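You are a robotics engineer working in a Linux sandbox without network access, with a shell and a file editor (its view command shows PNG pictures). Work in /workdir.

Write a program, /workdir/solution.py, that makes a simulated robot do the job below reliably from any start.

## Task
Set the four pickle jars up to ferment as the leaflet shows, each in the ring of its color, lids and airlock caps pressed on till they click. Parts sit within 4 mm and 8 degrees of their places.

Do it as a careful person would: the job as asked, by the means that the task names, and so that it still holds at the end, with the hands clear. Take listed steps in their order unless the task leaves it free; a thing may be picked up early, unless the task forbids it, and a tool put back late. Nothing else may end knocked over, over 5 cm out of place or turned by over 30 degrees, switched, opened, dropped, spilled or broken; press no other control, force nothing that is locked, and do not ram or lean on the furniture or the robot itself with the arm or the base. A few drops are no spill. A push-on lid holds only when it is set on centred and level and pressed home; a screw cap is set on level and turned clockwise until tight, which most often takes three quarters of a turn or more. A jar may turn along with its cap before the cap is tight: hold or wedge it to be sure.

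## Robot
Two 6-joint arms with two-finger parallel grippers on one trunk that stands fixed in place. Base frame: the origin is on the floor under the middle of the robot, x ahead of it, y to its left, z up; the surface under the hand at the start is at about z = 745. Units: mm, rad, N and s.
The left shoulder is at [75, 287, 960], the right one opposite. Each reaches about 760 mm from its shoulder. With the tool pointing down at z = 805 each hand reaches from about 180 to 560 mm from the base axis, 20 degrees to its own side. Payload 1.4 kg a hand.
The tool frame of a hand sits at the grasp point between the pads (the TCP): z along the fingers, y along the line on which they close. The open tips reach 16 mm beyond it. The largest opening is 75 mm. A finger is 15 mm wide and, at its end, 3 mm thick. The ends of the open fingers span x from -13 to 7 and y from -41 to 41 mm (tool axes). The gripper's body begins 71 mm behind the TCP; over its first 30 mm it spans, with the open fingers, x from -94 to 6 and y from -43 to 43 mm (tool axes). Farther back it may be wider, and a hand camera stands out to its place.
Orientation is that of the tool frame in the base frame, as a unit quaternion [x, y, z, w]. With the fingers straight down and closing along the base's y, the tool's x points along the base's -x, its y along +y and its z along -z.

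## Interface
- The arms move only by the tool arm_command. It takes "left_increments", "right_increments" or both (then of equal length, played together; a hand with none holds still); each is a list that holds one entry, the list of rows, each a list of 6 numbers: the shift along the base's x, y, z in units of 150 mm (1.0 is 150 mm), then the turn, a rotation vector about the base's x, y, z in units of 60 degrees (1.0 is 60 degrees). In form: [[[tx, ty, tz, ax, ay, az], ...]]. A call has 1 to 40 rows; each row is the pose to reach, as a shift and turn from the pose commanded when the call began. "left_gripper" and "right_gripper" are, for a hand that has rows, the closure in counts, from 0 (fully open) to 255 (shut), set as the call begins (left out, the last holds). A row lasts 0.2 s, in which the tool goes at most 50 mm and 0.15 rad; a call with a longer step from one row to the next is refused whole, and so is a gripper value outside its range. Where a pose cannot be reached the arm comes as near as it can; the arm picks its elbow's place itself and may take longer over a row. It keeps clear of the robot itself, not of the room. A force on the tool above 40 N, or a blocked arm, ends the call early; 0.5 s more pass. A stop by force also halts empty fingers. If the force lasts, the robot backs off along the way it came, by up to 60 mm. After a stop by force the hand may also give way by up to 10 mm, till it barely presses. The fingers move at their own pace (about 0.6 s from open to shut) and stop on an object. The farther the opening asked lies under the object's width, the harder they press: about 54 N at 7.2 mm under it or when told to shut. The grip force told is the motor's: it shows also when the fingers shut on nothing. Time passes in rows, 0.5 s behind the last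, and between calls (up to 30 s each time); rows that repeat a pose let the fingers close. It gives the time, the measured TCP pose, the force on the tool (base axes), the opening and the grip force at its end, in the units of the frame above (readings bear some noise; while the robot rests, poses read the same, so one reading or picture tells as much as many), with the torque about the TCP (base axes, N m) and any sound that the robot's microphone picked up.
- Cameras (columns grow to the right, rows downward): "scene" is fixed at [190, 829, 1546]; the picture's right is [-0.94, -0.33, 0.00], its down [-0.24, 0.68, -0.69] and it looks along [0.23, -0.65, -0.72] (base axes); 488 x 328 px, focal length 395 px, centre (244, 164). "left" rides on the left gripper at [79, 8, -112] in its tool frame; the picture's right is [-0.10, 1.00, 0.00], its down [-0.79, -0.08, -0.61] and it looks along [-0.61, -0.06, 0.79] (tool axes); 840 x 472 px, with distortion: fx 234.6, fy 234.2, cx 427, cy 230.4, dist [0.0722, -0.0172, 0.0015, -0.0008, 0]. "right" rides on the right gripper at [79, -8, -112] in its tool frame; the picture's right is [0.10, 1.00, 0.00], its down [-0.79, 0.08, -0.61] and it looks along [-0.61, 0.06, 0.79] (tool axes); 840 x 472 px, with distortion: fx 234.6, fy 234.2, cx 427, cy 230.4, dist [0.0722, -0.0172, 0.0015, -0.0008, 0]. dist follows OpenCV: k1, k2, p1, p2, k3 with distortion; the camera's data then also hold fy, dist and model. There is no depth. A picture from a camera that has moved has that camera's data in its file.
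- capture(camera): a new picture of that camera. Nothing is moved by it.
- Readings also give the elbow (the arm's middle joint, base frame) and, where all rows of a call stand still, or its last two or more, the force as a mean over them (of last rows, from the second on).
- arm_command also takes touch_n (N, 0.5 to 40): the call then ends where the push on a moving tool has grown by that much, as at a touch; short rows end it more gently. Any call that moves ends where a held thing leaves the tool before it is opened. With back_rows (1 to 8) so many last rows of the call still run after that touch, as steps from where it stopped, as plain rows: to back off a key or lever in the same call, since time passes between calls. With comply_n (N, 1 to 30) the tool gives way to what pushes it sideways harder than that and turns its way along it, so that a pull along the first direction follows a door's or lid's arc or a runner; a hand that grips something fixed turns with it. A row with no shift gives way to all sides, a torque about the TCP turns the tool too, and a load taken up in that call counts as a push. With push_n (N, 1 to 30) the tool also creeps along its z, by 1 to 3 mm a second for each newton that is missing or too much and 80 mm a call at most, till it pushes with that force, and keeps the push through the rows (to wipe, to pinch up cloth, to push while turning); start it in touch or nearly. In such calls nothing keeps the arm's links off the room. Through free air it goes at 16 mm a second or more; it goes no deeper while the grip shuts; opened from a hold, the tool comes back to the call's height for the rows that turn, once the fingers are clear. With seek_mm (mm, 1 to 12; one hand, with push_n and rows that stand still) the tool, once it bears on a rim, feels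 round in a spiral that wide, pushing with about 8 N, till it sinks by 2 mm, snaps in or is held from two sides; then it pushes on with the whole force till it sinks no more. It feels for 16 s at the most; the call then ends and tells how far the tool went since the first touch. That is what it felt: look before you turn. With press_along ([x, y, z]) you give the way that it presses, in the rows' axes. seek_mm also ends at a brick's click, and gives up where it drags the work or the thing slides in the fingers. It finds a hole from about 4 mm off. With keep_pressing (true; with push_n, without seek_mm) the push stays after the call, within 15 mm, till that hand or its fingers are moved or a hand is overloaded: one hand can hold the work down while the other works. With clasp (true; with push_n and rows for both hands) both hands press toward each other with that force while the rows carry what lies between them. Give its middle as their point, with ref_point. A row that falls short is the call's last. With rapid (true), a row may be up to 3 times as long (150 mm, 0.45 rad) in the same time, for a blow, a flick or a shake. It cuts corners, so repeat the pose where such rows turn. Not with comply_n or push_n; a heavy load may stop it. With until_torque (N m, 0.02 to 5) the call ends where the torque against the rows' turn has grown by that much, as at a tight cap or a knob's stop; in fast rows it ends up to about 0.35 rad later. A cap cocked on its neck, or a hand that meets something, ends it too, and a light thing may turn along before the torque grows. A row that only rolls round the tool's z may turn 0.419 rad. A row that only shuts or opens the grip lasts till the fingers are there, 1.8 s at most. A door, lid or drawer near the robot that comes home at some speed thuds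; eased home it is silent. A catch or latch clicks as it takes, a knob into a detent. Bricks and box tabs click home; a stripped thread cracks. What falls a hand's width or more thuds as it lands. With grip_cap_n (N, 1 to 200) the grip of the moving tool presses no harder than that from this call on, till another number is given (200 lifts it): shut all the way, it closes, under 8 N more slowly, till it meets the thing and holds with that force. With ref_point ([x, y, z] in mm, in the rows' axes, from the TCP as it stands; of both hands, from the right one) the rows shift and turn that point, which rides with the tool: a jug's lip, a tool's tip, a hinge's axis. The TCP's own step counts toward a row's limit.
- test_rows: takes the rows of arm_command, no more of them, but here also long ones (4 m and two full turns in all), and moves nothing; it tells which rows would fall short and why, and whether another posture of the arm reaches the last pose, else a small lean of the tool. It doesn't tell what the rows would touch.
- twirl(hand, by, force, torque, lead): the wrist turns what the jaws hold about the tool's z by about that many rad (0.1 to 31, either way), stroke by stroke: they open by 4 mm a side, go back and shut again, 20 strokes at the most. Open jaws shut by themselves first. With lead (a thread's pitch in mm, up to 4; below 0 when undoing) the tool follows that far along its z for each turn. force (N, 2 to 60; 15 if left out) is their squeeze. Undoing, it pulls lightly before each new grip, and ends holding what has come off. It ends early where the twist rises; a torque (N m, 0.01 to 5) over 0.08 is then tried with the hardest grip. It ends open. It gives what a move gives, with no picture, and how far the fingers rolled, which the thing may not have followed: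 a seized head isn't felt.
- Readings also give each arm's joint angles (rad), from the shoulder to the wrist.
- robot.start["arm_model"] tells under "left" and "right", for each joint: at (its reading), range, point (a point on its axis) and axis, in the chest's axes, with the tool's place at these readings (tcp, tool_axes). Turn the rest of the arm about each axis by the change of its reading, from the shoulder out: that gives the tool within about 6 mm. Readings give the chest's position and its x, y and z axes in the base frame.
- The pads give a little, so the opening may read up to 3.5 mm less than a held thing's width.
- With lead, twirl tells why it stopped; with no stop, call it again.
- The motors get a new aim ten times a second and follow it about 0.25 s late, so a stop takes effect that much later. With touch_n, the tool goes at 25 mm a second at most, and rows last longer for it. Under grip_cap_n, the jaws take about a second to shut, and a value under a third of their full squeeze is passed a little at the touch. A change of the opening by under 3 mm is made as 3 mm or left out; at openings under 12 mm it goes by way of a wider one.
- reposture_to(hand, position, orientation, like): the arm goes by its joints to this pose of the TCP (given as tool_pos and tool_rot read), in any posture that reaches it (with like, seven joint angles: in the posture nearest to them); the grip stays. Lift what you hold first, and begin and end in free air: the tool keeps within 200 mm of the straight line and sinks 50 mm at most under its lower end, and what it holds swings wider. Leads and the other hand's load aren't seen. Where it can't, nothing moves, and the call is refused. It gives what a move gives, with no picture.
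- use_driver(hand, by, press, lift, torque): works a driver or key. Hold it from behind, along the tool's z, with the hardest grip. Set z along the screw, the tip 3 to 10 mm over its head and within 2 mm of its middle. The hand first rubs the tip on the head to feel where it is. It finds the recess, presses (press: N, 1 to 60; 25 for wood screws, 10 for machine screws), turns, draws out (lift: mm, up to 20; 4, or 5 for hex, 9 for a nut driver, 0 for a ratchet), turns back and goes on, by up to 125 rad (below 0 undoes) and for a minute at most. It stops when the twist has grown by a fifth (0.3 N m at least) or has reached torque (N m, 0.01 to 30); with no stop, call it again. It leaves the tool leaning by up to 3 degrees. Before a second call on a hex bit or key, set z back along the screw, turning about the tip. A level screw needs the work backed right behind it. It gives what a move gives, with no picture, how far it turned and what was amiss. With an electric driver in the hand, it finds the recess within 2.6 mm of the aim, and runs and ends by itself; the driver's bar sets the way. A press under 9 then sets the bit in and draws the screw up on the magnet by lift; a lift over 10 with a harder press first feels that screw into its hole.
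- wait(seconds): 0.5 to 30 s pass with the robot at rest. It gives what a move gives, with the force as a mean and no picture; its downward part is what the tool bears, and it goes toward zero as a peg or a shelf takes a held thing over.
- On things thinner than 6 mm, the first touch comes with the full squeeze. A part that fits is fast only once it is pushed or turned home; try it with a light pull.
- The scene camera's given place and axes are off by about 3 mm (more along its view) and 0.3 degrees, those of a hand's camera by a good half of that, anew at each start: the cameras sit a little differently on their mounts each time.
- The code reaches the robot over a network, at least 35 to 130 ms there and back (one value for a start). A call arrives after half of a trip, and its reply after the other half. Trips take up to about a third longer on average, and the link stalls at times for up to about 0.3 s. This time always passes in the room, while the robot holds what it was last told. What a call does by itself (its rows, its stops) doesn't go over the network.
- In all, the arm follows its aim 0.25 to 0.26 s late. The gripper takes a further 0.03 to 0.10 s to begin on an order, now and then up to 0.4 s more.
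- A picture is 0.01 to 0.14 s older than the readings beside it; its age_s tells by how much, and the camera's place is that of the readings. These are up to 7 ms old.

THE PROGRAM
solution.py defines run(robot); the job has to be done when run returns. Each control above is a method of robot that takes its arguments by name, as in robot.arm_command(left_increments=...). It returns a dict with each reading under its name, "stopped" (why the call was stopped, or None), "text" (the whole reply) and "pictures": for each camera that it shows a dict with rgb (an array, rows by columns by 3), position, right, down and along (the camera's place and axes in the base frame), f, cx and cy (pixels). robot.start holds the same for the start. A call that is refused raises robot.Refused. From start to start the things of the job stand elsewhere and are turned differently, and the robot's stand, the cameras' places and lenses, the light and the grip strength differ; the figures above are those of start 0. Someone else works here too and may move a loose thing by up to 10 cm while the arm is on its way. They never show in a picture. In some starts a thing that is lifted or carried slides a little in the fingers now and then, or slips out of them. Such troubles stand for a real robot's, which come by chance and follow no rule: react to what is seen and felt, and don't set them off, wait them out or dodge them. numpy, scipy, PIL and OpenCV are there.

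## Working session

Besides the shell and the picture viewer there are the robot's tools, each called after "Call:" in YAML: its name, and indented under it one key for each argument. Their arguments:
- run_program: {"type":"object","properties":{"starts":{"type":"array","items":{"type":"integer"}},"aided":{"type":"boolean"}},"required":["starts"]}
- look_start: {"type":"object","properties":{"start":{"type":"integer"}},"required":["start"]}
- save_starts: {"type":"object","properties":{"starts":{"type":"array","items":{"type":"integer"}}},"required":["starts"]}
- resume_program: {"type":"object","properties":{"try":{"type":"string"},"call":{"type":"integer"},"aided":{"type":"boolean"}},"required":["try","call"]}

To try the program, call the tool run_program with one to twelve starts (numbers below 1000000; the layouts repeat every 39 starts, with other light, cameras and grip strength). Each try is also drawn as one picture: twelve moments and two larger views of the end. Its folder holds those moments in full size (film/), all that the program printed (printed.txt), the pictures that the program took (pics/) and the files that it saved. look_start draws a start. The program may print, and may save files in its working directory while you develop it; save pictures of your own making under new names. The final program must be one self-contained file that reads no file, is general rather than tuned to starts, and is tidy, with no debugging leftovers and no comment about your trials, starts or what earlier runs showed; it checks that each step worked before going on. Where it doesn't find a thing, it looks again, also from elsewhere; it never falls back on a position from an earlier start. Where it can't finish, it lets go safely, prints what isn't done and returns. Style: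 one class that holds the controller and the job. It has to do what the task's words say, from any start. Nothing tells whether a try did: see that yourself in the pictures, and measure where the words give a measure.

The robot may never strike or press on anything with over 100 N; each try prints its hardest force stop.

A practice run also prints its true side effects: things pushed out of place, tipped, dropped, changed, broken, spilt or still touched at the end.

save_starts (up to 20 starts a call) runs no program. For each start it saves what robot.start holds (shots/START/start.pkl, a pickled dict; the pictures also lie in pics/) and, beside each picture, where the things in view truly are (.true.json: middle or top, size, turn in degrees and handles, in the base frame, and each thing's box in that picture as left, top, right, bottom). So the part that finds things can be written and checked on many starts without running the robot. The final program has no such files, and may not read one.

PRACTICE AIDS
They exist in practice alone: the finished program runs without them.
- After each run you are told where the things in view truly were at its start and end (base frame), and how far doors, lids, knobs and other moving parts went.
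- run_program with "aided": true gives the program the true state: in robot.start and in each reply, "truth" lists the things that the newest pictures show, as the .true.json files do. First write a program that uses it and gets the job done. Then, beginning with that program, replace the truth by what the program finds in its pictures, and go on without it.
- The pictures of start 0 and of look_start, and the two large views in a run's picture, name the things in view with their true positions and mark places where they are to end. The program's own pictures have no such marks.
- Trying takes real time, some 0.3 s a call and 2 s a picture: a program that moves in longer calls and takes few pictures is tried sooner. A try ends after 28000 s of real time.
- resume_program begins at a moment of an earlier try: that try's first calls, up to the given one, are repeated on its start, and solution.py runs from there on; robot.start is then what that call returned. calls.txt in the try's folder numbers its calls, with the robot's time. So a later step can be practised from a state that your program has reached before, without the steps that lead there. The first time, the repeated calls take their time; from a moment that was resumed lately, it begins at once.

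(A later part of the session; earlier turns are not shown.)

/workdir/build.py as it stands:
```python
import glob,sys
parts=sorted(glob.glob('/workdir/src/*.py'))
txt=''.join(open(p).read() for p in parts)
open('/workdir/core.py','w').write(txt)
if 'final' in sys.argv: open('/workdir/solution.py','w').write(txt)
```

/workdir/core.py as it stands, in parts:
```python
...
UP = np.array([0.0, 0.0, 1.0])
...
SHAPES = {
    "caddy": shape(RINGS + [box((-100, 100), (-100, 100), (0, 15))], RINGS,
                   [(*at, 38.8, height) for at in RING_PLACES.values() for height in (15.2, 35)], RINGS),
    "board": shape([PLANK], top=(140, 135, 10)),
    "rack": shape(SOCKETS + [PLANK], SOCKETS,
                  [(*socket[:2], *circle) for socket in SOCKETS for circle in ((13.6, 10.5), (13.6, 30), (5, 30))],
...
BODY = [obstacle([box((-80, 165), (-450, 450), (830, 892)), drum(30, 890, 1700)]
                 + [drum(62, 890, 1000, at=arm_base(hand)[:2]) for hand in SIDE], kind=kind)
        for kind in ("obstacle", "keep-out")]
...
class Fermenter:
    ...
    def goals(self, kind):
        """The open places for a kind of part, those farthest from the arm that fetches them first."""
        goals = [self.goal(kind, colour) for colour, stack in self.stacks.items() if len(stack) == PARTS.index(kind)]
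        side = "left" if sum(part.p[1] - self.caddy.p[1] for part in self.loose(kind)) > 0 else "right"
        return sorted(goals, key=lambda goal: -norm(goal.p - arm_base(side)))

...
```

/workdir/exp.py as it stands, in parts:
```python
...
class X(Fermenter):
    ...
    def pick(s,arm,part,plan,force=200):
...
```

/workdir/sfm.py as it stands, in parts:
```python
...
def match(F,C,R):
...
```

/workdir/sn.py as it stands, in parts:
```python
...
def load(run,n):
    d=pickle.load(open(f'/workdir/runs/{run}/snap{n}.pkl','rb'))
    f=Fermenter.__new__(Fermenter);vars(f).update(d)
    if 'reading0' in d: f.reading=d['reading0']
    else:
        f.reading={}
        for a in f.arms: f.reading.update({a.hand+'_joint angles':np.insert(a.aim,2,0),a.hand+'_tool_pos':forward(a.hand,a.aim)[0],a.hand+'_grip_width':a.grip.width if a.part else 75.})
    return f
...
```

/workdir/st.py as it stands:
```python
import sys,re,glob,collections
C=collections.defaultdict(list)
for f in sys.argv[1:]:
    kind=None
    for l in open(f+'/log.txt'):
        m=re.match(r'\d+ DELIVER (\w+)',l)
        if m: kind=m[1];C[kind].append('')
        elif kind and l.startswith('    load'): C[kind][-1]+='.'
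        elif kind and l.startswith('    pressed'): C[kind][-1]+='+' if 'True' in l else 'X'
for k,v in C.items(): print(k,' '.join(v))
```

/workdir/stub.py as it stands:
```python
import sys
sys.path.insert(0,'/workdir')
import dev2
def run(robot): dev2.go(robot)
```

```bash
cd /workdir && export OMP_NUM_THREADS=1 && cat > t70.py <<'E'
# plans at every pick of pressed kinds, with the new keep-outs
from sn import *
import glob,re,core
lean=lambda g:np.degrees(np.arctan2(np.sign(g.r[:,2]@-np.cross(g.r[:,1],UP)*-1)*np.hypot(*g.r[:2,2]),-g.r[2,2]))
def fresh(run,n):
    f=load(run,n)
    if len(f.fixtures) and not any(x.kind=='keep-out' for x in f.fixtures): f.fixtures=[*BODY]+f.fixtures[1:]
    for t in f.things+f.boards: t.shape=SHAPES[t.kind]
    return f
if __name__=='__main__':
  runs={}
  for r in sorted(glob.glob('runs/02[789]_start*')+glob.glob('runs/03?_start*')):
    if glob.glob(r+'/snap*.pkl'): runs[int(r.split('start')[1])%39]=r[5:]
  print(sorted(runs))
  for lay,run in sorted(runs.items())[int(sys.argv[1])::2]:
    out=[];t0=time.time()
    for l in open(f'runs/{run}/log.txt'):
        m=re.match(r'(\d+) (FETCH) (\w+) (\w+).*tilt (\d+) lean (-?\d+)',l)
        if not m or m[3] not in('lid','airlock','cap'): continue
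        try: f=fresh(run,m[1])
        except Exception as e: out.append('E');continue
        plans=((k,brush,f.plan(goal,brush)) for brush in (False,True) for k,goal in enumerate(f.goals(m[3])))
        k,brush,plan=next((p for p in plans if p[2]),(0,0,None))
        if not plan: out.append(m[3][0]+'NONE@'+m[1]);continue
        new=round(lean(plan.pick.grip));s=m[3][0]+(m[6] if new==int(m[6]) else f'{m[6]}>{new}')+('M%d'%round(lean(plan.place.grip)) if plan.meeting else '')+('k%d'%k if k else '')+('B' if brush else '')
        out.append(s)
    print(lay,run,'%.0fs'%(time.time()-t0),' '.join(out),flush=True)
E
(timeout 560 python3 t70.py 0 > /tmp/d0.txt 2>&1 &) ; timeout 560 python3 t70.py 1 > /tmp/d1.txt 2>&1; sleep 10; cat /tmp/d0.txt /tmp/d1.txt | sort -n | cut -c1-190
```

```text
0 028_start39 13s l29 l21 l21 l13 a37 a29 a21 a13 c21 c13 c29 c13
[0, 1, 2, 3, 4, 5, 6, 7, 8, 9, 11, 12, 14, 15, 16, 17, 18, 19, 20, 21, 22, 23, 25, 26, 27, 30, 31, 32, 34, 35, 36, 37, 38]
[0, 1, 2, 3, 4, 5, 6, 7, 8, 9, 11, 12, 14, 15, 16, 17, 18, 19, 20, 21, 22, 23, 25, 26, 27, 30, 31, 32, 34, 35, 36, 37, 38]
1 028_start40 14s l13 l13 l13 l13 a29 a13 a13 a13 c29 c21 c13 c-45
2 029_start41 0s 
3 029_start42 0s 
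4 027_start43 10s l21 l13 l13 l21 a21 a21 a29 a70 c21 c21
5 028_start44 15s l13 l13 l13 l13 a13 a13 a13 a-45 c21 c13 c13 c13
6 029_start45 17s l29 l21 l21 l21 l37 a37 a21 a21 a29 a-90M13 c21 c29 c21 c21 c37
7 028_start46 12s l45 l37 l21 l21 l13 a45 a37 a45>53 a53 a61>80 a70 c45 c37 c29 c21
8 029_start47 16s l21 l21 l21 l13 l13 a29 a29 a21 a13 a13 c21 c37 c29 c-45
9 030_start48 10s l45 l29 l29 l13 a45 a37 a29 a13 c29 c37 c29 c21
11 030_start50 11s l29 l21 l13 l13 a29 a29 a37 a120M37 c29 c21 c29 c13
12 030_start51 14s l29 l21 l13 l45 l37 a29 a21 a13 a-45 c29 c21 c21 c13
14 028_start92 9s l37 l29 l13 l53 a37 a29 a80 a135M37 c37 c37 c21 c45
15 030_start54 13s l29 l21 l13 l13 a37 a21 a21 a120M13 a13 c29 c21 c21 c13
16 030_start55 10s l21 l37 l37 l37 a53 a53 a53 a37 a90 c29 c37 c21 c29
17 030_start56 14s l21 l13 l13 l13 a21 a13 a-60 a80>-45 a-45 c29 c13 c13 c13
18 027_start57 11s l21 l37 l37 l21 a45 a45 a45 a37 a29 c21 c29 c13 c29
19 030_start58 9s l29 l37 l29 l45 a45 a37 a37 a-45 c29 c37 c29 c21
20 028_start59 8s l53 l45 l45 l70 a61 a45 a45 a45 c37 c13 c45 c29
21 032_start60 13s l37 l37 l29 l21 a45 a45 a45 a37 a29 a21 a37 c37 c13 c29 c-30
22 027_start61 11s l45 l37 l53 l53 a45 a37 a120M29 a120>135M37 a120M37 c45 c37 c29 c21
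23 027_start62 10s l45 l37 l29 l53 a53 a37 a37 a29 c29 c37 c37 c21
25 032_start64 12s l37 l21 l5 l29 a37 a29 a29 a13 c21 c29 c21 c13
26 029_start65 16s l29 l21 l45 l53 a37 a21 a45 a80 c37 c29 c21 c21 a70 a70 a70 a70 a70
27 027_start66 10s l45 l29 l29 l21 a45 a37 a45 a120M29 c45 c37 c29 c53
30 030_start69 11s l37 l29 l21 l13 a37 a29 a37 a90 c37 c29 c21 c13
31 032_start70 12s l29 l21 l21 l29 a37 a21 a21 a13 c13 c29 c21 c13
32 029_start71 11s l37 l29 l21 l37 a45 a29 a29 a70 c29 c29 c37 c13
34 032_start73 0s 
35 032_start74 10s l45 l37 l5 l13 a45 E a37 a21 c29 c37 c29 c21
36 032_start75 10s l37 l29 l21 l13 a45 E a70 a135M21 c29 c37 c29 c21
37 032_start76 8s l13 l13 l13 l29 a13 a13 a13 a61
38 032_start116 10s l37 l21 l21 l29 a37 a21 a29 a37 a53 c37 c29 c21 c13
```

```bash
cd /workdir && python3 build.py && cp stub.py solution.py
```

```text
(no output)
```

Call:
run_program:
  starts: [73,76,60,104,111,131,101,110]
  aided: true

```text
start 73: the program ran to its end; ended at 1304 s after 807 calls; force stops 0; side effects: none; picture: runs/033_start73/film.png
truly, at the start (base frame, mm): fermenting caddy middle [542.0, 37.0, 762.0], turned -159.0 degrees; cucumber pickle jar middle [615.0, 324.0, 804.0], turned -79.0 degrees; pickling weight middle [525.0, 323.0, 768.0], turned -89.0 degrees; airlock middle [608.0, -384.0, 775.0], turned -41.0 degrees; carrot pickle jar middle [524.0, 413.0, 804.0], turned -104.0 degrees; pickling weight middle [415.0, 263.0, 768.0], turned 87.0 degrees; airlock middle [448.0, -288.0, 785.0], turned -178.0 degrees; cabbage pickle jar middle [651.0, 413.0, 804.0], turned 121.0 degrees; pickling weight middle [422.0, 433.0, 768.0], turned -144.0 degrees; airlock middle [396.0, -407.0, 775.0], turned 58.0 degrees; lemon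 pickle jar middle [644.0, 238.0, 804.0], turned 108.0 degrees; pickling weight middle [424.0, 346.0, 768.0], turned -133.0 degrees; airlock middle [538.0, -385.0, 775.0], turned -160.0 degrees; fermenting lid middle [610.0, -150.0, 768.0], turned -90.0 degrees; airlock cap middle [394.0, -133.0, 761.0], turned 26.0 degrees; fermenting lid middle [665.0, -257.0, 767.0], turned 34.0 degrees
truly, at the end (base frame, mm): fermenting caddy middle [542.0, 37.0, 762.0], turned -159.0 degrees; cucumber pickle jar middle [607.0, 8.0, 809.0], turned -110.0 degrees; pickling weight middle [571.0, 101.0, 839.0], turned -120.0 degrees; airlock middle [477.0, 65.0, 886.0], turned 8.0 degrees; carrot pickle jar middle [513.0, -27.0, 809.0], turned -154.0 degrees; pickling weight middle [606.0, 7.0, 839.0], turned 58.0 degrees; airlock middle [571.0, 101.0, 886.0], turned -137.0 degrees; cabbage pickle jar middle [572.0, 102.0, 809.0], turned 91.0 degrees; pickling weight middle [477.0, 65.0, 839.0], turned 175.0 degrees; airlock middle [607.0, 9.0, 886.0], turned 108.0 degrees; lemon pickle jar middle [477.0, 65.0, 809.0], turned 78.0 degrees; pickling weight middle [514.0, -29.0, 839.0], turned -172.0 degrees; airlock middle [513.0, -28.0, 886.0], turned -120.0 degrees; fermenting lid middle [477.0, 65.0, 861.0], turned -64.0 degrees; airlock cap middle [571.0, 101.0, 913.0], turned 56.0 degrees; fermenting lid middle [513.0, -27.0, 861.0], turned 64.0 degrees
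END [5, 5, 5, 5] calls 807 t 1304 cpu 135

start 76: the program ran to its end; ended at 1292 s after 810 calls; force stops 0; side effects: none; picture: runs/033_start76/film.png
truly, at the start (base frame, mm): fermenting caddy middle [411.0, -111.0, 762.0], turned -88.0 degrees; cucumber pickle jar middle [550.0, 160.0, 804.0], turned -173.0 degrees; pickling weight middle [419.0, 182.0, 768.0], turned 117.0 degrees; airlock middle [387.0, -537.0, 760.0], turned -180.0 degrees; carrot pickle jar middle [428.0, 318.0, 804.0], turned 37.0 degrees; pickling weight middle [391.0, 80.0, 768.0], turned 62.0 degrees; airlock middle [440.0, -559.0, 775.0], turned 27.0 degrees; cabbage pickle jar middle [529.0, 303.0, 804.0], turned -22.0 degrees; pickling weight middle [339.0, 319.0, 768.0], turned 22.0 degrees; airlock middle [275.0, -435.0, 775.0], turned 12.0 degrees; lemon pickle jar middle [581.0, 58.0, 800.0], turned -83.0 degrees; pickling weight middle [346.0, 204.0, 768.0], turned -98.0 degrees; airlock middle [290.0, -508.0, 785.0], turned 31.0 degrees; fermenting lid middle [572.0, -274.0, 764.0], turned 2.0 degrees; airlock cap middle [285.0, -261.0, 758.0], turned -150.0 degrees; fermenting lid middle [549.0, -401.0, 768.0], turned 13.0 degrees
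truly, at the end (base frame, mm): fermenting caddy middle [411.0, -111.0, 762.0], turned -88.0 degrees; cucumber pickle jar middle [458.0, -59.0, 809.0], turned 167.0 degrees; pickling weight middle [458.0, -59.0, 839.0], turned 97.0 degrees; airlock middle [363.0, -163.0, 886.0], turned -109.0 degrees; carrot pickle jar middle [463.0, -160.0, 809.0], turned -12.0 degrees; pickling weight middle [463.0, -160.0, 839.0], turned 32.0 degrees; airlock middle [458.0, -58.0, 886.0], turned 85.0 degrees; cabbage pickle jar middle [359.0, -63.0, 809.0], turned -82.0 degrees; pickling weight middle [358.0, -63.0, 839.0], turned -28.0 degrees; airlock middle [463.0, -160.0, 886.0], turned 91.0 degrees; lemon pickle jar middle [364.0, -163.0, 809.0], turned -127.0 degrees; pickling weight middle [363.0, -164.0, 839.0], turned -144.0 degrees; airlock middle [359.0, -64.0, 886.0], turned 93.0 degrees; fermenting lid middle [364.0, -163.0, 861.0], turned -4.0 degrees; airlock cap middle [359.0, -64.0, 913.0], turned -103.0 degrees; fermenting lid middle [463.0, -160.0, 861.0], turned 43.0 degrees
END [5, 5, 5, 5] calls 810 t 1292 cpu 158

start 60: the program ran to its end; ended at 1631 s after 1012 calls; force stops 0; side effects: none; picture: runs/033_start60/film.png
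truly, at the start (base frame, mm): fermenting caddy middle [479.0, 51.0, 762.0], turned -24.0 degrees; cucumber pickle jar middle [560.0, 340.0, 804.0], turned -80.0 degrees; pickling weight middle [470.0, 340.0, 768.0], turned -90.0 degrees; airlock middle [638.0, -379.0, 775.0], turned -96.0 degrees; carrot pickle jar middle [497.0, 468.0, 804.0], turned -61.0 degrees; pickling weight middle [342.0, 238.0, 768.0], turned -9.0 degrees; airlock middle [505.0, -335.0, 787.0], turned -90.0 degrees; cabbage pickle jar middle [628.0, 435.0, 801.0], turned -65.0 degrees; pickling weight middle [389.0, 486.0, 764.0], turned 91.0 degrees; airlock middle [629.0, -330.0, 775.0], turned 12.0 degrees; lemon pickle jar middle [560.0, 250.0, 804.0], turned -115.0 degrees; pickling weight middle [361.0, 309.0, 768.0], turned 13.0 degrees; airlock middle [531.0, -405.0, 775.0], turned -139.0 degrees; fermenting lid middle [580.0, -132.0, 768.0], turned -9.0 degrees; airlock cap middle [365.0, -130.0, 761.0], turned -90.0 degrees; fermenting lid middle [602.0, -239.0, 768.0], turned 146.0 degrees
truly, at the end (base frame, mm): fermenting caddy middle [478.0, 51.0, 762.0], turned -24.0 degrees; cucumber pickle jar middle [454.0, 118.0, 809.0], turned -109.0 degrees; pickling weight middle [502.0, -15.0, 839.0], turned -130.0 degrees; airlock middle [504.0, -14.0, 886.0], turned -55.0 degrees; carrot pickle jar middle [544.0, 76.0, 809.0], turned -110.0 degrees; pickling weight middle [414.0, 25.0, 839.0], turned -39.0 degrees; airlock middle [413.0, 26.0, 886.0], turned -39.0 degrees; cabbage pickle jar middle [413.0, 26.0, 809.0], turned -101.0 degrees; pickling weight middle [454.0, 118.0, 839.0], turned -8.0 degrees; airlock middle [454.0, 117.0, 886.0], turned 103.0 degrees;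 lemon pickle jar middle [504.0, -15.0, 809.0], turned -165.0 degrees; pickling weight middle [543.0, 76.0, 839.0], turned 8.0 degrees; airlock middle [544.0, 76.0, 886.0], turned -100.0 degrees; fermenting lid middle [454.0, 118.0, 861.0], turned 24.0 degrees; airlock cap middle [544.0, 76.0, 913.0], turned -50.0 degrees; fermenting lid middle [504.0, -15.0, 861.0], turned 165.0 degrees
Setback: the jar has slipped out of the left hand
Setback: the weight does not show where it was
Setback: the airlock does not show where it was
END [5, 5, 5, 5] calls 1012 t 1631 cpu 189

start 104: the program ran to its end; ended at 1305 s after 829 calls; force stops 0; side effects: none; picture: runs/033_start104/film.png
truly, at the start (base frame, mm): fermenting caddy middle [492.0, -89.0, 762.0], turned -102.0 degrees; cucumber pickle jar middle [628.0, 229.0, 804.0], turned -72.0 degrees; pickling weight middle [534.0, 183.0, 768.0], turned 2.0 degrees; airlock middle [543.0, -460.0, 785.0], turned -160.0 degrees; carrot pickle jar middle [526.0, 305.0, 804.0], turned -97.0 degrees; pickling weight middle [434.0, 102.0, 768.0], turned -33.0 degrees; airlock middle [493.0, -539.0, 760.0], turned 9.0 degrees; cabbage pickle jar middle [615.0, 318.0, 804.0], turned -77.0 degrees; pickling weight middle [414.0, 315.0, 768.0], turned -46.0 degrees; airlock middle [404.0, -521.0, 785.0], turned 171.0 degrees; lemon pickle jar middle [524.0, 86.0, 804.0], turned 138.0 degrees; pickling weight middle [405.0, 226.0, 768.0], turned -75.0 degrees; airlock middle [656.0, -538.0, 775.0], turned 61.0 degrees; fermenting lid middle [640.0, -263.0, 766.0], turned -16.0 degrees; airlock cap middle [420.0, -263.0, 761.0], turned -93.0 degrees; fermenting lid middle [679.0, -402.0, 764.0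], turned 74.0 degrees
truly, at the end (base frame, mm): fermenting caddy middle [492.0, -89.0, 762.0], turned -102.0 degrees; cucumber pickle jar middle [552.0, -50.0, 809.0], turned -121.0 degrees; pickling weight middle [453.0, -30.0, 839.0], turned -29.0 degrees; airlock middle [532.0, -148.0, 886.0], turned -110.0 degrees; carrot pickle jar middle [532.0, -149.0, 809.0], turned -136.0 degrees; pickling weight middle [532.0, -149.0, 839.0], turned -62.0 degrees; airlock middle [433.0, -128.0, 886.0], turned 167.0 degrees; cabbage pickle jar middle [454.0, -30.0, 809.0], turned -116.0 degrees; pickling weight middle [433.0, -129.0, 839.0], turned -96.0 degrees; airlock middle [552.0, -50.0, 886.0], turned -119.0 degrees; lemon pickle jar middle [433.0, -128.0, 809.0], turned 108.0 degrees; pickling weight middle [550.0, -51.0, 839.0], turned -95.0 degrees; airlock middle [454.0, -30.0, 886.0], turned 109.0 degrees; fermenting lid middle [454.0, -30.0, 861.0], turned 5.0 degrees; airlock cap middle [552.0, -50.0, 913.0], turned -104.0 degrees; fermenting lid middle [433.0, -128.0, 861.0], turned 103.0 degrees
Setback: the weight does not show where it was
END [5, 5, 5, 5] calls 829 t 1305 cpu 162

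start 111: the program ran to its end; ended at 1340 s after 831 calls; force stops 0; side effects: none; picture: runs/033_start111/film.png
truly, at the start (base frame, mm): fermenting caddy middle [585.0, -54.0, 762.0], turned -87.0 degrees; cucumber pickle jar middle [678.0, 237.0, 804.0], turned -81.0 degrees; pickling weight middle [572.0, 248.0, 768.0], turned 92.0 degrees; airlock middle [582.0, -504.0, 762.0], turned 16.0 degrees; carrot pickle jar middle [428.0, 301.0, 800.0], turned 84.0 degrees; pickling weight middle [551.0, 158.0, 768.0], turned 102.0 degrees; airlock middle [723.0, -487.0, 775.0], turned 69.0 degrees; cabbage pickle jar middle [679.0, 327.0, 804.0], turned -86.0 degrees; pickling weight middle [454.0, 384.0, 765.0], turned -12.0 degrees; airlock middle [419.0, -492.0, 775.0], turned 178.0 degrees; lemon pickle jar middle [705.0, 123.0, 804.0], turned 159.0 degrees; pickling weight middle [464.0, 183.0, 768.0], turned -53.0 degrees; airlock middle [477.0, -503.0, 775.0], turned 119.0 degrees; fermenting lid middle [729.0, -255.0, 764.0], turned -123.0 degrees; airlock cap middle [443.0, -245.0, 761.0], turned 132.0 degrees; fermenting lid middle [660.0, -340.0, 768.0], turned -90.0 degrees
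truly, at the end (base frame, mm): fermenting caddy middle [585.0, -54.0, 762.0], turned -87.0 degrees; cucumber pickle jar middle [633.0, -1.0, 809.0], turned -122.0 degrees; pickling weight middle [635.0, 0.0, 839.0], turned 73.0 degrees; airlock middle [539.0, -106.0, 886.0], turned -1.0 degrees; carrot pickle jar middle [638.0, -101.0, 809.0], turned 45.0 degrees; pickling weight middle [540.0, -108.0, 839.0], turned 70.0 degrees; airlock middle [533.0, -6.0, 886.0], turned 118.0 degrees; cabbage pickle jar middle [533.0, -7.0, 809.0], turned -131.0 degrees; pickling weight middle [533.0, -7.0, 839.0], turned -110.0 degrees; airlock middle [633.0, -1.0, 886.0], turned -122.0 degrees; lemon pickle jar middle [539.0, -107.0, 809.0], turned 129.0 degrees; pickling weight middle [638.0, -101.0, 839.0], turned -84.0 degrees; airlock middle [638.0, -101.0, 886.0], turned 160.0 degrees; fermenting lid middle [539.0, -107.0, 861.0], turned -103.0 degrees; airlock cap middle [633.0, -1.0, 913.0], turned 152.0 degrees; fermenting lid middle [638.0, -101.0, 861.0], turned -70.0 degrees
END [5, 5, 5, 5] calls 831 t 1340 cpu 122

start 131: the program ran to its end; ended at 1475 s after 895 calls; force stops 0; side effects: none; picture: runs/033_start131/film.png
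truly, at the start (base frame, mm): fermenting caddy middle [507.0, -49.0, 762.0], turned -85.0 degrees; cucumber pickle jar middle [679.0, 243.0, 800.0], turned 88.0 degrees; pickling weight middle [598.0, 302.0, 768.0], turned -2.0 degrees; airlock middle [737.0, -427.0, 760.0], turned -97.0 degrees; carrot pickle jar middle [503.0, 362.0, 804.0], turned 55.0 degrees; pickling weight middle [461.0, 123.0, 768.0], turned -150.0 degrees; airlock middle [429.0, -582.0, 760.0], turned -177.0 degrees; cabbage pickle jar middle [608.0, 395.0, 800.0], turned 171.0 degrees; pickling weight middle [405.0, 364.0, 768.0], turned 155.0 degrees; airlock middle [588.0, -507.0, 775.0], turned -136.0 degrees; lemon pickle jar middle [610.0, 150.0, 804.0], turned -115.0 degrees; pickling weight middle [385.0, 185.0, 768.0], turned -125.0 degrees; airlock middle [369.0, -508.0, 775.0], turned 164.0 degrees; fermenting lid middle [668.0, -261.0, 766.0], turned 165.0 degrees; airlock cap middle [401.0, -201.0, 759.0], turned 164.0 degrees; fermenting lid middle [637.0, -357.0, 768.0], turned -125.0 degrees
truly, at the end (base frame, mm): fermenting caddy middle [505.0, -47.0, 762.0], turned -85.0 degrees; cucumber pickle jar middle [551.0, 6.0, 809.0], turned 71.0 degrees; pickling weight middle [551.0, 5.0, 839.0], turned -31.0 degrees; airlock middle [460.0, -101.0, 886.0], turned -53.0 degrees; carrot pickle jar middle [559.0, -93.0, 809.0], turned 5.0 degrees; pickling weight middle [458.0, -101.0, 839.0], turned -169.0 degrees; airlock middle [451.0, -1.0, 886.0], turned -20.0 degrees; cabbage pickle jar middle [452.0, -1.0, 809.0], turned 82.0 degrees; pickling weight middle [452.0, -1.0, 839.0], turned 103.0 degrees; airlock middle [560.0, -93.0, 886.0], turned -85.0 degrees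; lemon pickle jar middle [460.0, -101.0, 809.0], turned -144.0 degrees; pickling weight middle [560.0, -92.0, 839.0], turned -154.0 degrees; airlock middle [551.0, 6.0, 886.0], turned -127.0 degrees; fermenting lid middle [460.0, -101.0, 861.0], turned -174.0 degrees; airlock cap middle [460.0, -101.0, 913.0], turned 121.0 degrees; fermenting lid middle [551.0, 6.0, 861.0], turned -84.0 degrees
END [5, 5, 5, 5] calls 895 t 1475 cpu 202

start 101: the program ran to its end; ended at 1664 s after 1068 calls; force stops 0; side effects: none; picture: runs/033_start101/film.png
truly, at the start (base frame, mm): fermenting caddy middle [501.0, 49.0, 762.0], turned -94.0 degrees; cucumber pickle jar middle [670.0, 332.0, 801.0], turned -147.0 degrees; pickling weight middle [506.0, 298.0, 768.0], turned -85.0 degrees; airlock middle [643.0, -306.0, 785.0], turned 112.0 degrees; carrot pickle jar middle [490.0, 527.0, 775.0], turned 5.0 degrees; pickling weight middle [535.0, 209.0, 768.0], turned 32.0 degrees; airlock middle [587.0, -329.0, 785.0], turned -162.0 degrees; cabbage pickle jar middle [584.0, 478.0, 801.0], turned -172.0 degrees; pickling weight middle [576.0, 288.0, 768.0], turned -1.0 degrees; airlock middle [527.0, -381.0, 775.0], turned -91.0 degrees; lemon pickle jar middle [631.0, 214.0, 804.0], turned -76.0 degrees; pickling weight middle [384.0, 310.0, 768.0], turned -8.0 degrees; airlock middle [626.0, -390.0, 775.0], turned -51.0 degrees; fermenting lid middle [679.0, -145.0, 764.0], turned -45.0 degrees; airlock cap middle [398.0, -172.0, 761.0], turned 109.0 degrees; fermenting lid middle [610.0, -240.0, 768.0], turned -90.0 degrees
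truly, at the end (base frame, mm): fermenting caddy middle [502.0, 49.0, 762.0], turned -94.0 degrees; cucumber pickle jar middle [556.0, 96.0, 809.0], turned -176.0 degrees; pickling weight middle [556.0, 96.0, 839.0], turned -104.0 degrees; airlock middle [449.0, 4.0, 886.0], turned 142.0 degrees; carrot pickle jar middle [548.0, -5.0, 809.0], turned -98.0 degrees; pickling weight middle [448.0, 3.0, 839.0], turned 11.0 degrees; airlock middle [556.0, 96.0, 886.0], turned -113.0 degrees; cabbage pickle jar middle [455.0, 101.0, 809.0], turned 123.0 degrees; pickling weight middle [455.0, 100.0, 839.0], turned -32.0 degrees; airlock middle [455.0, 101.0, 886.0], turned -30.0 degrees; lemon pickle jar middle [449.0, 3.0, 809.0], turned -104.0 degrees; pickling weight middle [547.0, -6.0, 839.0], turned -39.0 degrees; airlock middle [548.0, -5.0, 886.0], turned -13.0 degrees; fermenting lid middle [449.0, 3.0, 861.0], turned -16.0 degrees; airlock cap middle [556.0, 96.0, 913.0], turned 129.0 degrees; fermenting lid middle [455.0, 101.0, 861.0], turned -52.0 degrees
Setback: the jar does not show where it was
Setback: the jar has slipped out of the left hand
Setback: the weight has slipped out of the left hand
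END [5, 5, 5, 5] calls 1068 t 1664 cpu 208

start 110: the program ran to its end; ended at 1327 s after 836 calls; force stops 0; side effects: none; picture: runs/033_start110/film.png
truly, at the start (base frame, mm): fermenting caddy middle [485.0, 8.0, 762.0], turned -88.0 degrees; cucumber pickle jar middle [564.0, 299.0, 804.0], turned -86.0 degrees; pickling weight middle [405.0, 290.0, 768.0], turned -83.0 degrees; airlock middle [486.0, -440.0, 775.0], turned 26.0 degrees; carrot pickle jar middle [500.0, 433.0, 804.0], turned -171.0 degrees; pickling weight middle [318.0, 178.0, 764.0], turned 91.0 degrees; airlock middle [395.0, -401.0, 770.0], turned 31.0 degrees; cabbage pickle jar middle [588.0, 384.0, 804.0], turned -180.0 degrees; pickling weight middle [347.0, 422.0, 768.0], turned 84.0 degrees; airlock middle [413.0, -454.0, 775.0], turned 87.0 degrees; lemon pickle jar middle [483.0, 111.0, 792.0], turned -42.0 degrees; pickling weight middle [328.0, 330.0, 768.0], turned 116.0 degrees; airlock middle [546.0, -445.0, 775.0], turned 69.0 degrees; fermenting lid middle [581.0, -187.0, 768.0], turned -80.0 degrees; airlock cap middle [327.0, -151.0, 756.0], turned -94.0 degrees; fermenting lid middle [560.0, -290.0, 768.0], turned -90.0 degrees
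truly, at the end (base frame, mm): fermenting caddy middle [485.0, 8.0, 762.0], turned -88.0 degrees; cucumber pickle jar middle [535.0, 60.0, 809.0], turned -154.0 degrees; pickling weight middle [437.0, -44.0, 839.0], turned -124.0 degrees; airlock middle [535.0, 60.0, 886.0], turned 85.0 degrees; carrot pickle jar middle [538.0, -40.0, 809.0], turned 130.0 degrees; pickling weight middle [538.0, -39.0, 839.0], turned 41.0 degrees; airlock middle [437.0, -43.0, 886.0], turned 87.0 degrees; cabbage pickle jar middle [433.0, 56.0, 809.0], turned 141.0 degrees; pickling weight middle [536.0, 61.0, 839.0], turned 33.0 degrees; airlock middle [433.0, 56.0, 886.0], turned 176.0 degrees; lemon pickle jar middle [438.0, -43.0, 809.0], turned -35.0 degrees; pickling weight middle [432.0, 55.0, 839.0], turned 86.0 degrees; airlock middle [538.0, -39.0, 886.0], turned 119.0 degrees; fermenting lid middle [433.0, 56.0, 861.0], turned -41.0 degrees; airlock cap middle [535.0, 60.0, 913.0], turned -54.0 degrees; fermenting lid middle [535.0, 60.0, 861.0], turned -50.0 degrees
END [5, 5, 5, 5] calls 836 t 1327 cpu 161
```

```bash
cd /workdir && cat ends.py | head -30; python3 ends.py 033; for r in runs/033_*; do echo $r; python3 st.py $r | tr '\n' '|'; echo; done; grep -h EXTRA runs/033_*/log.txt | sed 's/EXTRA [0-9]*//' | sort | uniq -c | sort -rn | cut -c1-220 | head
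```

```text
import cv2,glob,sys,numpy as np
ims=[]
for d in sorted(glob.glob(f'runs/{sys.argv[1]}_start*'),key=lambda d:int(d.split('start')[1])):
    im=cv2.imread(sorted(glob.glob(d+'/film/*.png'))[-1])[110:330,230:480]
    im=cv2.resize(im,None,fx=1.8,fy=1.8,interpolation=cv2.INTER_CUBIC);cv2.putText(im,d.split('start')[1],(5,22),0,0.8,(255,255,255),2);ims.append(im)
n=3 if len(ims)<=6 else 4
while len(ims)%n: ims.append(0*ims[0])
cv2.imwrite('v/a.png',np.vstack([np.hstack(ims[i:i+n]) for i in range(0,len(ims),n)]))
runs/033_start101
jar  ......+ ....+ ....+ ...+|weight ....+ .....+ ....+ ...+|lid ...+ ..+ ..+ ....+|airlock ....X..+ ......+ .........+ ...+|cap ...+ ...+ ...+ ....+|
runs/033_start104
jar ....+ ....+ ....+ ..+|weight ...+ ....+ ...+ ......+|lid ...+ ..+ ...+ ...+|airlock ....+ ...+ ..+ ...+|cap ....+ ..+ ...+ ....+|
runs/033_start110
jar .....X..X..X..+ .....X..+ ........+ ....+|weight ...+ ...+ ...+ ..+|lid ....+ ....+ ..+ ......+|airlock ..+ ...+ ...+ ..X...+|cap ....+ ..+ ...+ ....+|
runs/033_start111
jar .....+ ....+ .....+ ...+|weight ...+ ...+ .....+ ...+|lid ....X...+ ...+ ...+ ..+|airlock ....+ ..+ ...+ ...+|cap ....X..X..X..+ ....+ ...+ ...+|
runs/033_start131
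jar ....X..+ ...+ ....X..+ ....+|weight ....+ .....+ ...+ ...+|lid ....+ ...+ ...+ ....+|airlock ...+ ...+ . .....X.. ....... ...X..+ ...+|cap ..+ ....+ ....+ ..+|
runs/033_start60
jar ....X..X..+ ......+ .....+ ...+|weight ...+ ..+ ...+ ...+|lid .....+ ..+ ...+ ....+|airlock ..+ ..+ ..+ ...+|cap ...+ ...+ ...+ ..+|
runs/033_start73
jar .......+ .....+ ......+ ....+|weight ....+ .....+ ..+ ..+|lid ...+ ....+ ....+ ...+|airlock ...+ ...+ ..+ ....+|cap ..+ ...+ ...X..+ ...+|
runs/033_start76
jar ....+ .......+ ..+ ....+|weight ...+ ...+ ....+ ...+|lid .......+ .....+ ...+ ..+|airlock ..+ ....+ ...+ ...X..+|cap ...+ ..X...+ ...+ ...+|
     62      {'heard': 'snap'}
      2      {'stopped': 'stopped in row 9 (left hand): the held thing left the tool; the commanded pose is now the measured one'}
      2      {'stopped': 'stopped in row 8 (right hand): the arm was blocked; the commanded pose is now the measured one', 'heard': 'snap'}
      1      {'stopped': 'stopped in row 28 (left hand): the held thing left the tool; the commanded pose is now the measured one'}
```

View /workdir/v/a.png

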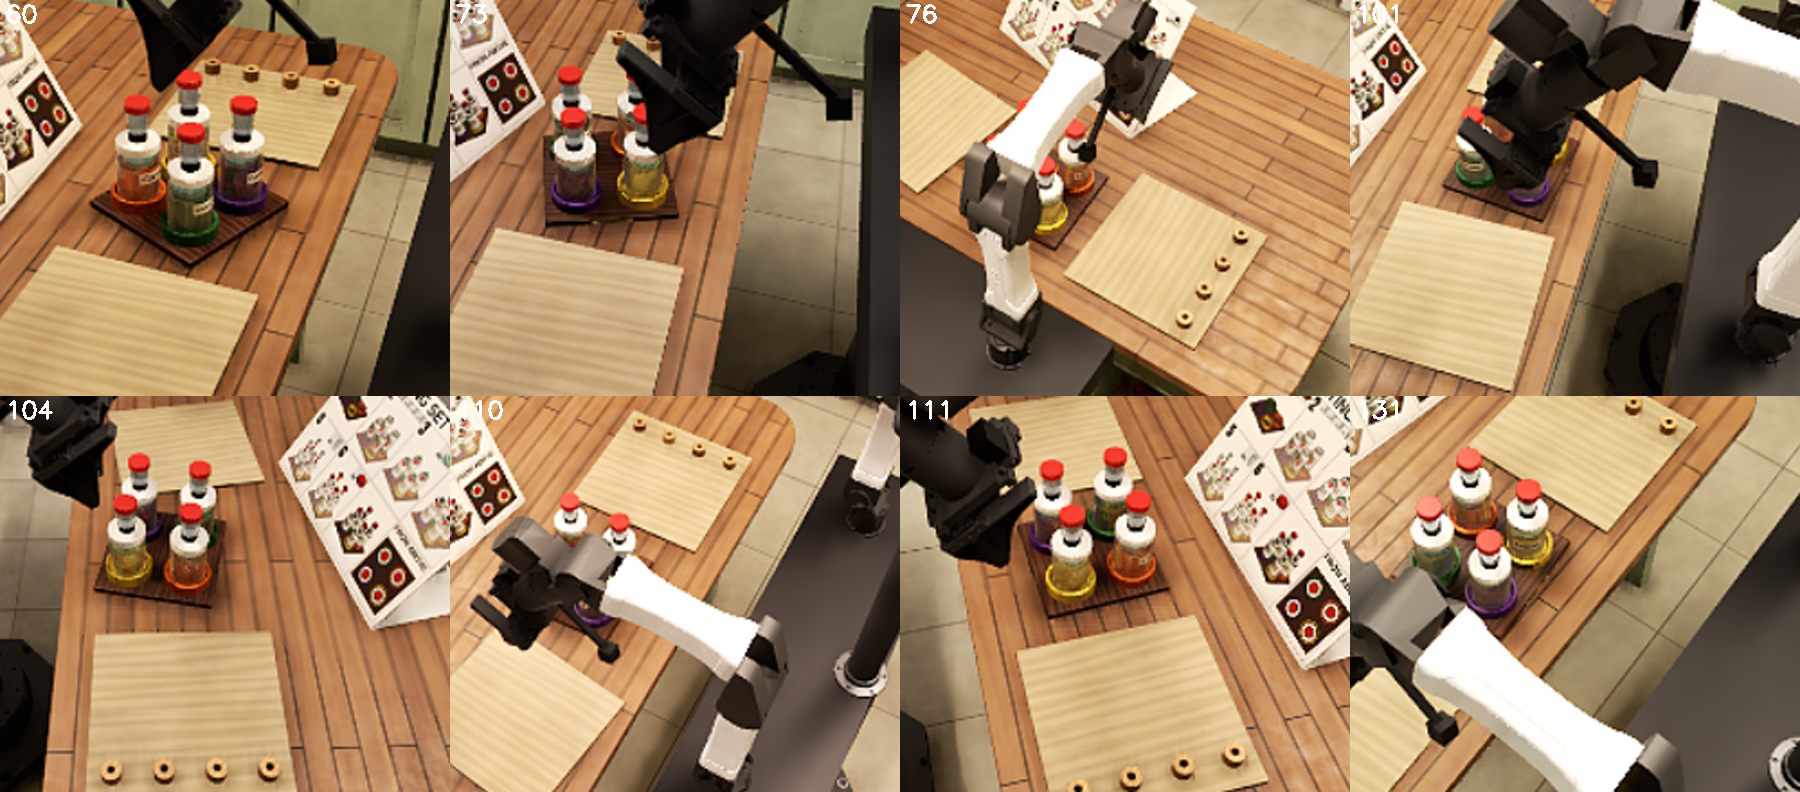

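```bash
cd /workdir && grep -n -A22 "DELIVER jar" runs/033_start110/log.txt | head -42 | cut -c1-210; echo; grep -n -A22 "DELIVER cap" runs/033_start111/log.txt | head -28 | cut -c1-210; grep -B4 -A6 "was blocked" runs/033_*/log.txt | cut -c1-210
```

```text
8:83 DELIVER jar orange left lean 37 drop 0 gap 14.0
9-    load 89 [ 0.3  1.5 -0.3] 0.6deg goal [-0.7 -0.1 -0.1] off [-7.6  5.1 38.5] tilt 2.4 (62, 59, 70) ERR [-1.9 -0.9  0.9] hv [-0.9  1.2 -0.9]
10-    load 92 [ 0.1  0.2 -0.5] 0.1deg goal [0.5 0.2 0.1] off [-4.   3.4 23.8] tilt 1.1 (66, 62, 70) ERR [-1.2 -1.1  0.3] hv [-2.5  2.8 -3.7]
11-    load 95 [-0.4 -0.1  0.2] 0.2deg goal [-0.3 -0.1  0.2] off [-1.7  1.5 26.9] tilt 0.5 (65, 63, 70) ERR [-1.4 -0.9  0.4] hv [-1.   1.2 -1.2]
12-    load 98 [ 0.4 -0.1  0.1] 0.2deg goal [ 0.  0. -0.] off [-2.   1.9 23. ] tilt 0.5 (68, 65, 69) ERR [-1.8 -1.5  0.5] hv [-1.9  1.7 -5.1]
13-    load 101 [-0.3  0.3 -0. ] 0.1deg goal [-0.1 -0.1  0.1] off [ 0.6 -0.1 29.2] tilt 0.2 (61, 61, 70) ERR [-1.7 -1.2  0.7] hv [ 0.6 -0.4  1.3]
14-      push0 z+16.4 F [ 3.  -0.7  3.2] xy [ 1.2 -0.8] tilt 0.2
15-      push0 z+15.7 F [ 3.8 -1.8 10.9] xy [ 1.1 -1. ] tilt 0.3
16-    pressed False
17-    load 109 [ 0.1 -0.4  0.1] 0.2deg goal [0.1 0.5 0.2] off [-4.7  3.4 36. ] tilt 1.8 (61, 61, 73) ERR [-1.5 -0.6  0.5] hv [ 0.6 -0.4  1.3]
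18-    load 112 [-0.2  0.4 -0.1] 0.3deg goal [-0.3 -0.4 -0.1] off [ 1.2  0.8 29.9] tilt 0.4 (62, 58, 73) ERR [-1.2 -1.5  0.4] hv [-0.1 -0.5  1.8]
19-      push0 z+16.0 F [1.  0.1 3.9] xy [ 0.8 -0.7] tilt 0.1
20-      push0 z+14.9 F [ 3.9 -1.4  9.4] xy [ 1.  -0.4] tilt 0.1
21-    pressed False
22-    load 120 [-0.2 -0.3 -0.1] 0.3deg goal [0.7 0.9 0.1] off [-4.7  3.5 35.9] tilt 1.8 (63, 61, 70) ERR [-1.5 -1.3  0.3] hv [-0.1 -0.5  1.8]
23-    load 123 [0.3 0.1 0.4] 0.3deg goal [-0.4 -1.1 -0. ] off [-0.5  0.7 27. ] tilt 0.2 (66, 63, 70) ERR [-1.8 -1.5  0.5] hv [-1.2 -0.8 -1.4]
24-      push0 z+15.9 F [-0.5  1.3  2.4] xy [ 0.5 -0.6] tilt 0.4
25-      push0 z+15.5 F [ 3.1 -0.6  9.7] xy [ 0.7 -0.9] tilt 0.5
26-    pressed False
27-    load 131 [ 0.2  0.  -0.3] 0.2deg goal [0.2 1.1 0.1] off [-5.4  3.7 35.5] tilt 1.6 (63, 62, 72) ERR [-1.4 -1.2 -0. ] hv [-1.2 -0.8 -1.4]
28-    load 134 [-0.   0.1  0.3] 0.2deg goal [-0.3 -0.8  0.1] off [ 2.3  1.8 29.3] tilt 0.4 (61, 60, 71) ERR [-1.8 -0.9  0.8] hv [0.9 0.4 1.1]
29-      push0 z+11.1 F [-2.7  4.   0.1] xy [-0.8  0.6] tilt 0.5
30-      push0 z+0.9 F [0.1 1.2 2.1] xy [ 0.9 -0.7] tilt 0.2
--
40:154 DELIVER jar green left lean 22 drop 0 gap 14.0
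41-    load 160 [ 1.3 -1.1 -0.7] 0.6deg goal [-0.   0.4  0. ] off [-0.7  0.5 42.5] tilt 0.8 (55, 55, 69) ERR [ 0.7 -2.1  0. ] hv [2.1 0.2 1.7]
42-    load 163 [-0.5  0.5  0.2] 0.2deg goal [-0.5 -0.  -0.1] off [ 1.5  0.4 27. ] tilt 0.2 (60, 55, 69) ERR [ 0.7 -2.5 -0.5] hv [ 1.7  0.2 -1.3]
43-    load 166 [-0.3 -0.3 -0.2] 0.3deg goal [-0.3 -0.1 -0.1] off [ 1.2 -0.9 28.4] tilt 0.4 (58, 54, 69) ERR [ 0.8 -1.9 -0.1] hv [ 0.8 -0.3  0.5]
44-    load 169 [0.1 0.5 0.2] 0.3deg goal [-0.   0.3  0. ] off [ 0.9 -1.5 26.9] tilt 0.6 (59, 57, 70) ERR [ 0.4 -2.3  0.4] hv [ 0.3 -1.3 -1.2]
45-    load 172 [-0.1 -0.4 -0.2] 0.3deg goal [ 0.  -0.5  0.1] off [ 1.3 -0.3 28.8] tilt 0.2 (60, 55, 68) ERR [ 1.2 -2.5 -0.7] hv [ 1.4 -0.3  1.2]
46-      push0 z+15.6 F [1.2 0.5 0.6] xy [ 1. -1.] tilt 0.3
47-      push0 z+14.4 F [ 6.  -1.8  9.3] xy [ 1.1 -1.1] tilt 0.3
48-    pressed False
49-    load 180 [ 0.5 -0.1  0.3] 2.2deg goal [ 0.6  0.4 -0.3] off [ 0.8 -1.8 42.1] tilt 1.8 (56, 55, 67) ERR [ 1.1 -2.5 -0.4] hv [ 1.4 -0.3  1.2]
50-    load 183 [-1.   0.7  0.6] 0.1deg goal [-0.4 -0.3  0.2] off [ 0.6 -0.6 28.5] tilt 0.4 (58, 56, 67) ERR [-0.4 -1.3  1. ] hv [ 1.  -0.7  0.1]
51-      push0 z+13.9 F [0.9 1.3 1.5] xy [ 0.2 -0.9] tilt 0.2
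52-      push0 z+1.7 F [1.9 0.4 3.4] xy [-0.1 -1.1] tilt 0.2
53-      push4 z+1.6 F [-4.3  3.3  1.6] xy [ 0.  -1.2] tilt 0.2
54-    pressed True
55-    sits 192 True [60] [1.  0.7 1.4] 0.5deg
56-192 FETCH jar right [483.3  99.8 791.9] tilt 64 lean -45 w60 h53 gap 2.2 t=312 cpu=89
57-    sight 198 [-0.3 -0.2  0.1] 2.1deg [42] hv [-0.4 -0.1 -1.5]

263:650 DELIVER cap green right lean 53 drop 0 gap 7.8
264-    load 658 [-0.4  0.4 -1.5] 1.4deg goal [0.1 0.5 0. ] off [-1.4  1.5 29. ] tilt 1.8 (63, 70, 65) ? hv [-1.6 -0.5 -0.6]
265-    load 661 [ 0.3 -0.4  0.1] 0.2deg goal [ 0.3 -0.3  0. ] off [-0.9 -0.6 14.9] tilt 0.2 (60, 72, 65) ? hv [-0.8 -0.6 -2.1]
266-    load 664 [-0.5  0.2 -0.4] 0.2deg goal [-0.4  0.   0. ] off [ 1.  -0.  16.5] tilt 0.3 (63, 70, 65) ? hv [ 1.2 -0.3 -0.1]
267-    load 667 [ 0.5 -0.3  0.1] 0.5deg goal [-0.2 -0.2  0. ] off [ 0.5  0.9 19.1] tilt 0.4 (63, 71, 64) ? hv [-0.2  1.   2. ]
268-      push0 z+9.6 F [2.9 2.2 5.4] xy [4.3 3.6] tilt 1.8
269-    pressed False
270-    load 674 [-0.7  0.4  0.6] 0.9deg goal [-0. -0.  0.] off [ 4.   3.2 28.8] tilt 1.6 (62, 73, 67) ? hv [-0.2  1.   2. ]
271-    load 677 [ 0.6 -0.2 -0.4] 0.7deg goal [0.1 0.  0. ] off [ 1.6  0.2 18.4] tilt 0.8 (65, 74, 66) ? hv [ 0.7 -0.   1.8]
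272-      push0 z+9.3 F [ 1.4 -0.5  4.1] xy [2.6 2.6] tilt 1.0
273-      push7 z+9.3 F [ 0.  -0.5  5.5] xy [3.2 3. ] tilt 1.2
274-    pressed False
275-    load 686 [-0.4  0.1  0.4] 0.2deg goal [-0.1 -0.9  0. ] off [ 3.4  3.2 29.2] tilt 0.6 (68, 72, 65) ? hv [ 0.7 -0.   1.8]
276-    load 689 [-0.1 -0.3 -1. ] 0.4deg goal [-0.5  0.6  0. ] off [-0.4 -0.1 14.9] tilt 0.4 (65, 72, 64) ? hv [-1.1  1.  -1.1]
277-      push0 z+7.4 F [ 0.9 -1.   5.9] xy [2.1 0.2] tilt 0.3
278-      push7 z+8.4 F [5.5 2.4 5.6] xy [5.8 3. ] tilt 1.8
279-    pressed False
280-    load 698 [0.5 0.4 0.9] 0.4deg goal [-0.  -0.4  0. ] off [ 5.6  3.4 30.3] tilt 1.3 (64, 64, 69) ? hv [-1.1  1.  -1.1]
281-    load 701 [ 0.4 -0.6 -0.6] 1.3deg goal [-0.1  0.4  0. ] off [ 0.9 -1.  15.8] tilt 1.4 (61, 71, 66) ? hv [ 0.6 -0.3 -0.5]
282-      push0 z+1.5 F [2.1 1.3 2.9] xy [ 0.4 -0.1] tilt 0.6
283-      push0 z+1.4 F [1.9 1.4 4.7] xy [1.9 1. ] tilt 0.8
284-      push7 z+1.1 F [-2.1 -2.   3.3] xy [2.7 1.4] tilt 1.0
285-      push16 z+1.7 F [0.6 0.7 3.8] xy [4.7 2.2] tilt 1.5
--
295:729 DELIVER cap orange right lean 45 drop 0 gap 7.0
296-    load 735 [-0.7  2.1 -0.4] 1.2deg goal [-0.4 -0.   0. ] off [-1.7  3.6 32. ] tilt 1.1 (66, 68, 66) ? hv [ 0.3 -1.2  1.2]
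297-    load 738 [-0.3 -0.6 -0.1] 1.1deg goal [-0.4 -0.3  0. ] off [ 0.8  0.8 21. ] tilt 1.0 (64, 75, 66) ? hv [0.8 1.  4. ]
298-    load 741 [-0.2  0.5 -0.1] 0.5deg goal [-0.1  0.3  0. ] off [ 1.2  0.2 19.1] tilt 0.8 (70, 75, 65) ? hv [1.2 0.1 2.1]
runs/033_start111/log.txt-      push0 z+1.5 F [2.1 1.3 2.9] xy [ 0.4 -0.1] tilt 0.6
runs/033_start111/log.txt-      push0 z+1.4 F [1.9 1.4 4.7] xy [1.9 1. ] tilt 0.8
runs/033_start111/log.txt-      push7 z+1.1 F [-2.1 -2.   3.3] xy [2.7 1.4] tilt 1.0
runs/033_start111/log.txt-      push16 z+1.7 F [0.6 0.7 3.8] xy [4.7 2.2] tilt 1.5
runs/033_start111/log.txt:    EXTRA 709 {'stopped': 'stopped in row 8 (right hand): the arm was blocked; the commanded pose is now the measured one', 'heard': 'snap'}
runs/033_start111/log.txt-      push22 z-2.6 F [-2.9 -1.4  1.6] xy [ 0.7 -0.3] tilt 0.8
runs/033_start111/log.txt-    pressed True
runs/033_start111/log.txt-    sits 714 True [75] [ 2.8  1.7 -0.7] 1.4deg
runs/033_start111/log.txt-720 FETCH cap right [ 469.8 -316.6  760.8] tilt 0 lean 45 w36 h15 gap 14.0 t=1170 cpu=113
runs/033_start111/log.txt-    sight 724 [-0.   0.5 -0. ] 0.5deg [60] hv [ 0.3 -1.2  1.2]
runs/033_start111/log.txt-    down miss [-0.1  1.   1. ] F [ 1.3 -1.8  5.6] trim [ 1.1 -7.  -1.5 -4.4 -0.9  0.1] [ 1  1  1 -1  1  1]
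--
runs/033_start73/log.txt-      push0 z+4.3 F [ 1.2 -0.3  3.9] xy [0.5 0.6] tilt 0.3
runs/033_start73/log.txt-      push0 z+0.6 F [-0.9 -1.1  4.1] xy [0.8 0.4] tilt 0.4
runs/033_start73/log.txt-      push8 z+0.3 F [ 0.5 -0.4  5.5] xy [1.1 0.5] tilt 0.5
runs/033_start73/log.txt-      push17 z+0.5 F [-4.7 -2.4  5.6] xy [2.  0.1] tilt 0.7
runs/033_start73/log.txt:    EXTRA 438 {'stopped': 'stopped in row 8 (right hand): the arm was blocked; the commanded pose is now the measured one', 'heard': 'snap'}
runs/033_start73/log.txt-      push23 z-2.5 F [-6.3 -4.5  1.3] xy [-0.7 -0.2] tilt 0.2
runs/033_start73/log.txt-    pressed True
runs/033_start73/log.txt-    sits 443 True [73] [-0.2  0.1 -0. ] 0.0deg
runs/033_start73/log.txt-449 FETCH lid right [ 600.2 -163.2  767.5] tilt 1 lean 29 w25 h32 gap 14.0 t=739 cpu=102
runs/033_start73/log.txt-    sight 453 [-0.2  1.   0.1] 0.3deg [77] hv [1.  0.7 0.5]
runs/033_start73/log.txt-    down miss [-1.   0.7 -1.1] F [ 1.9 -0.3  3.8] trim [ 0.1 -6.5  0.1 -0.7  2.2  1.3] [ 1  1  1 -1  1  1]
```

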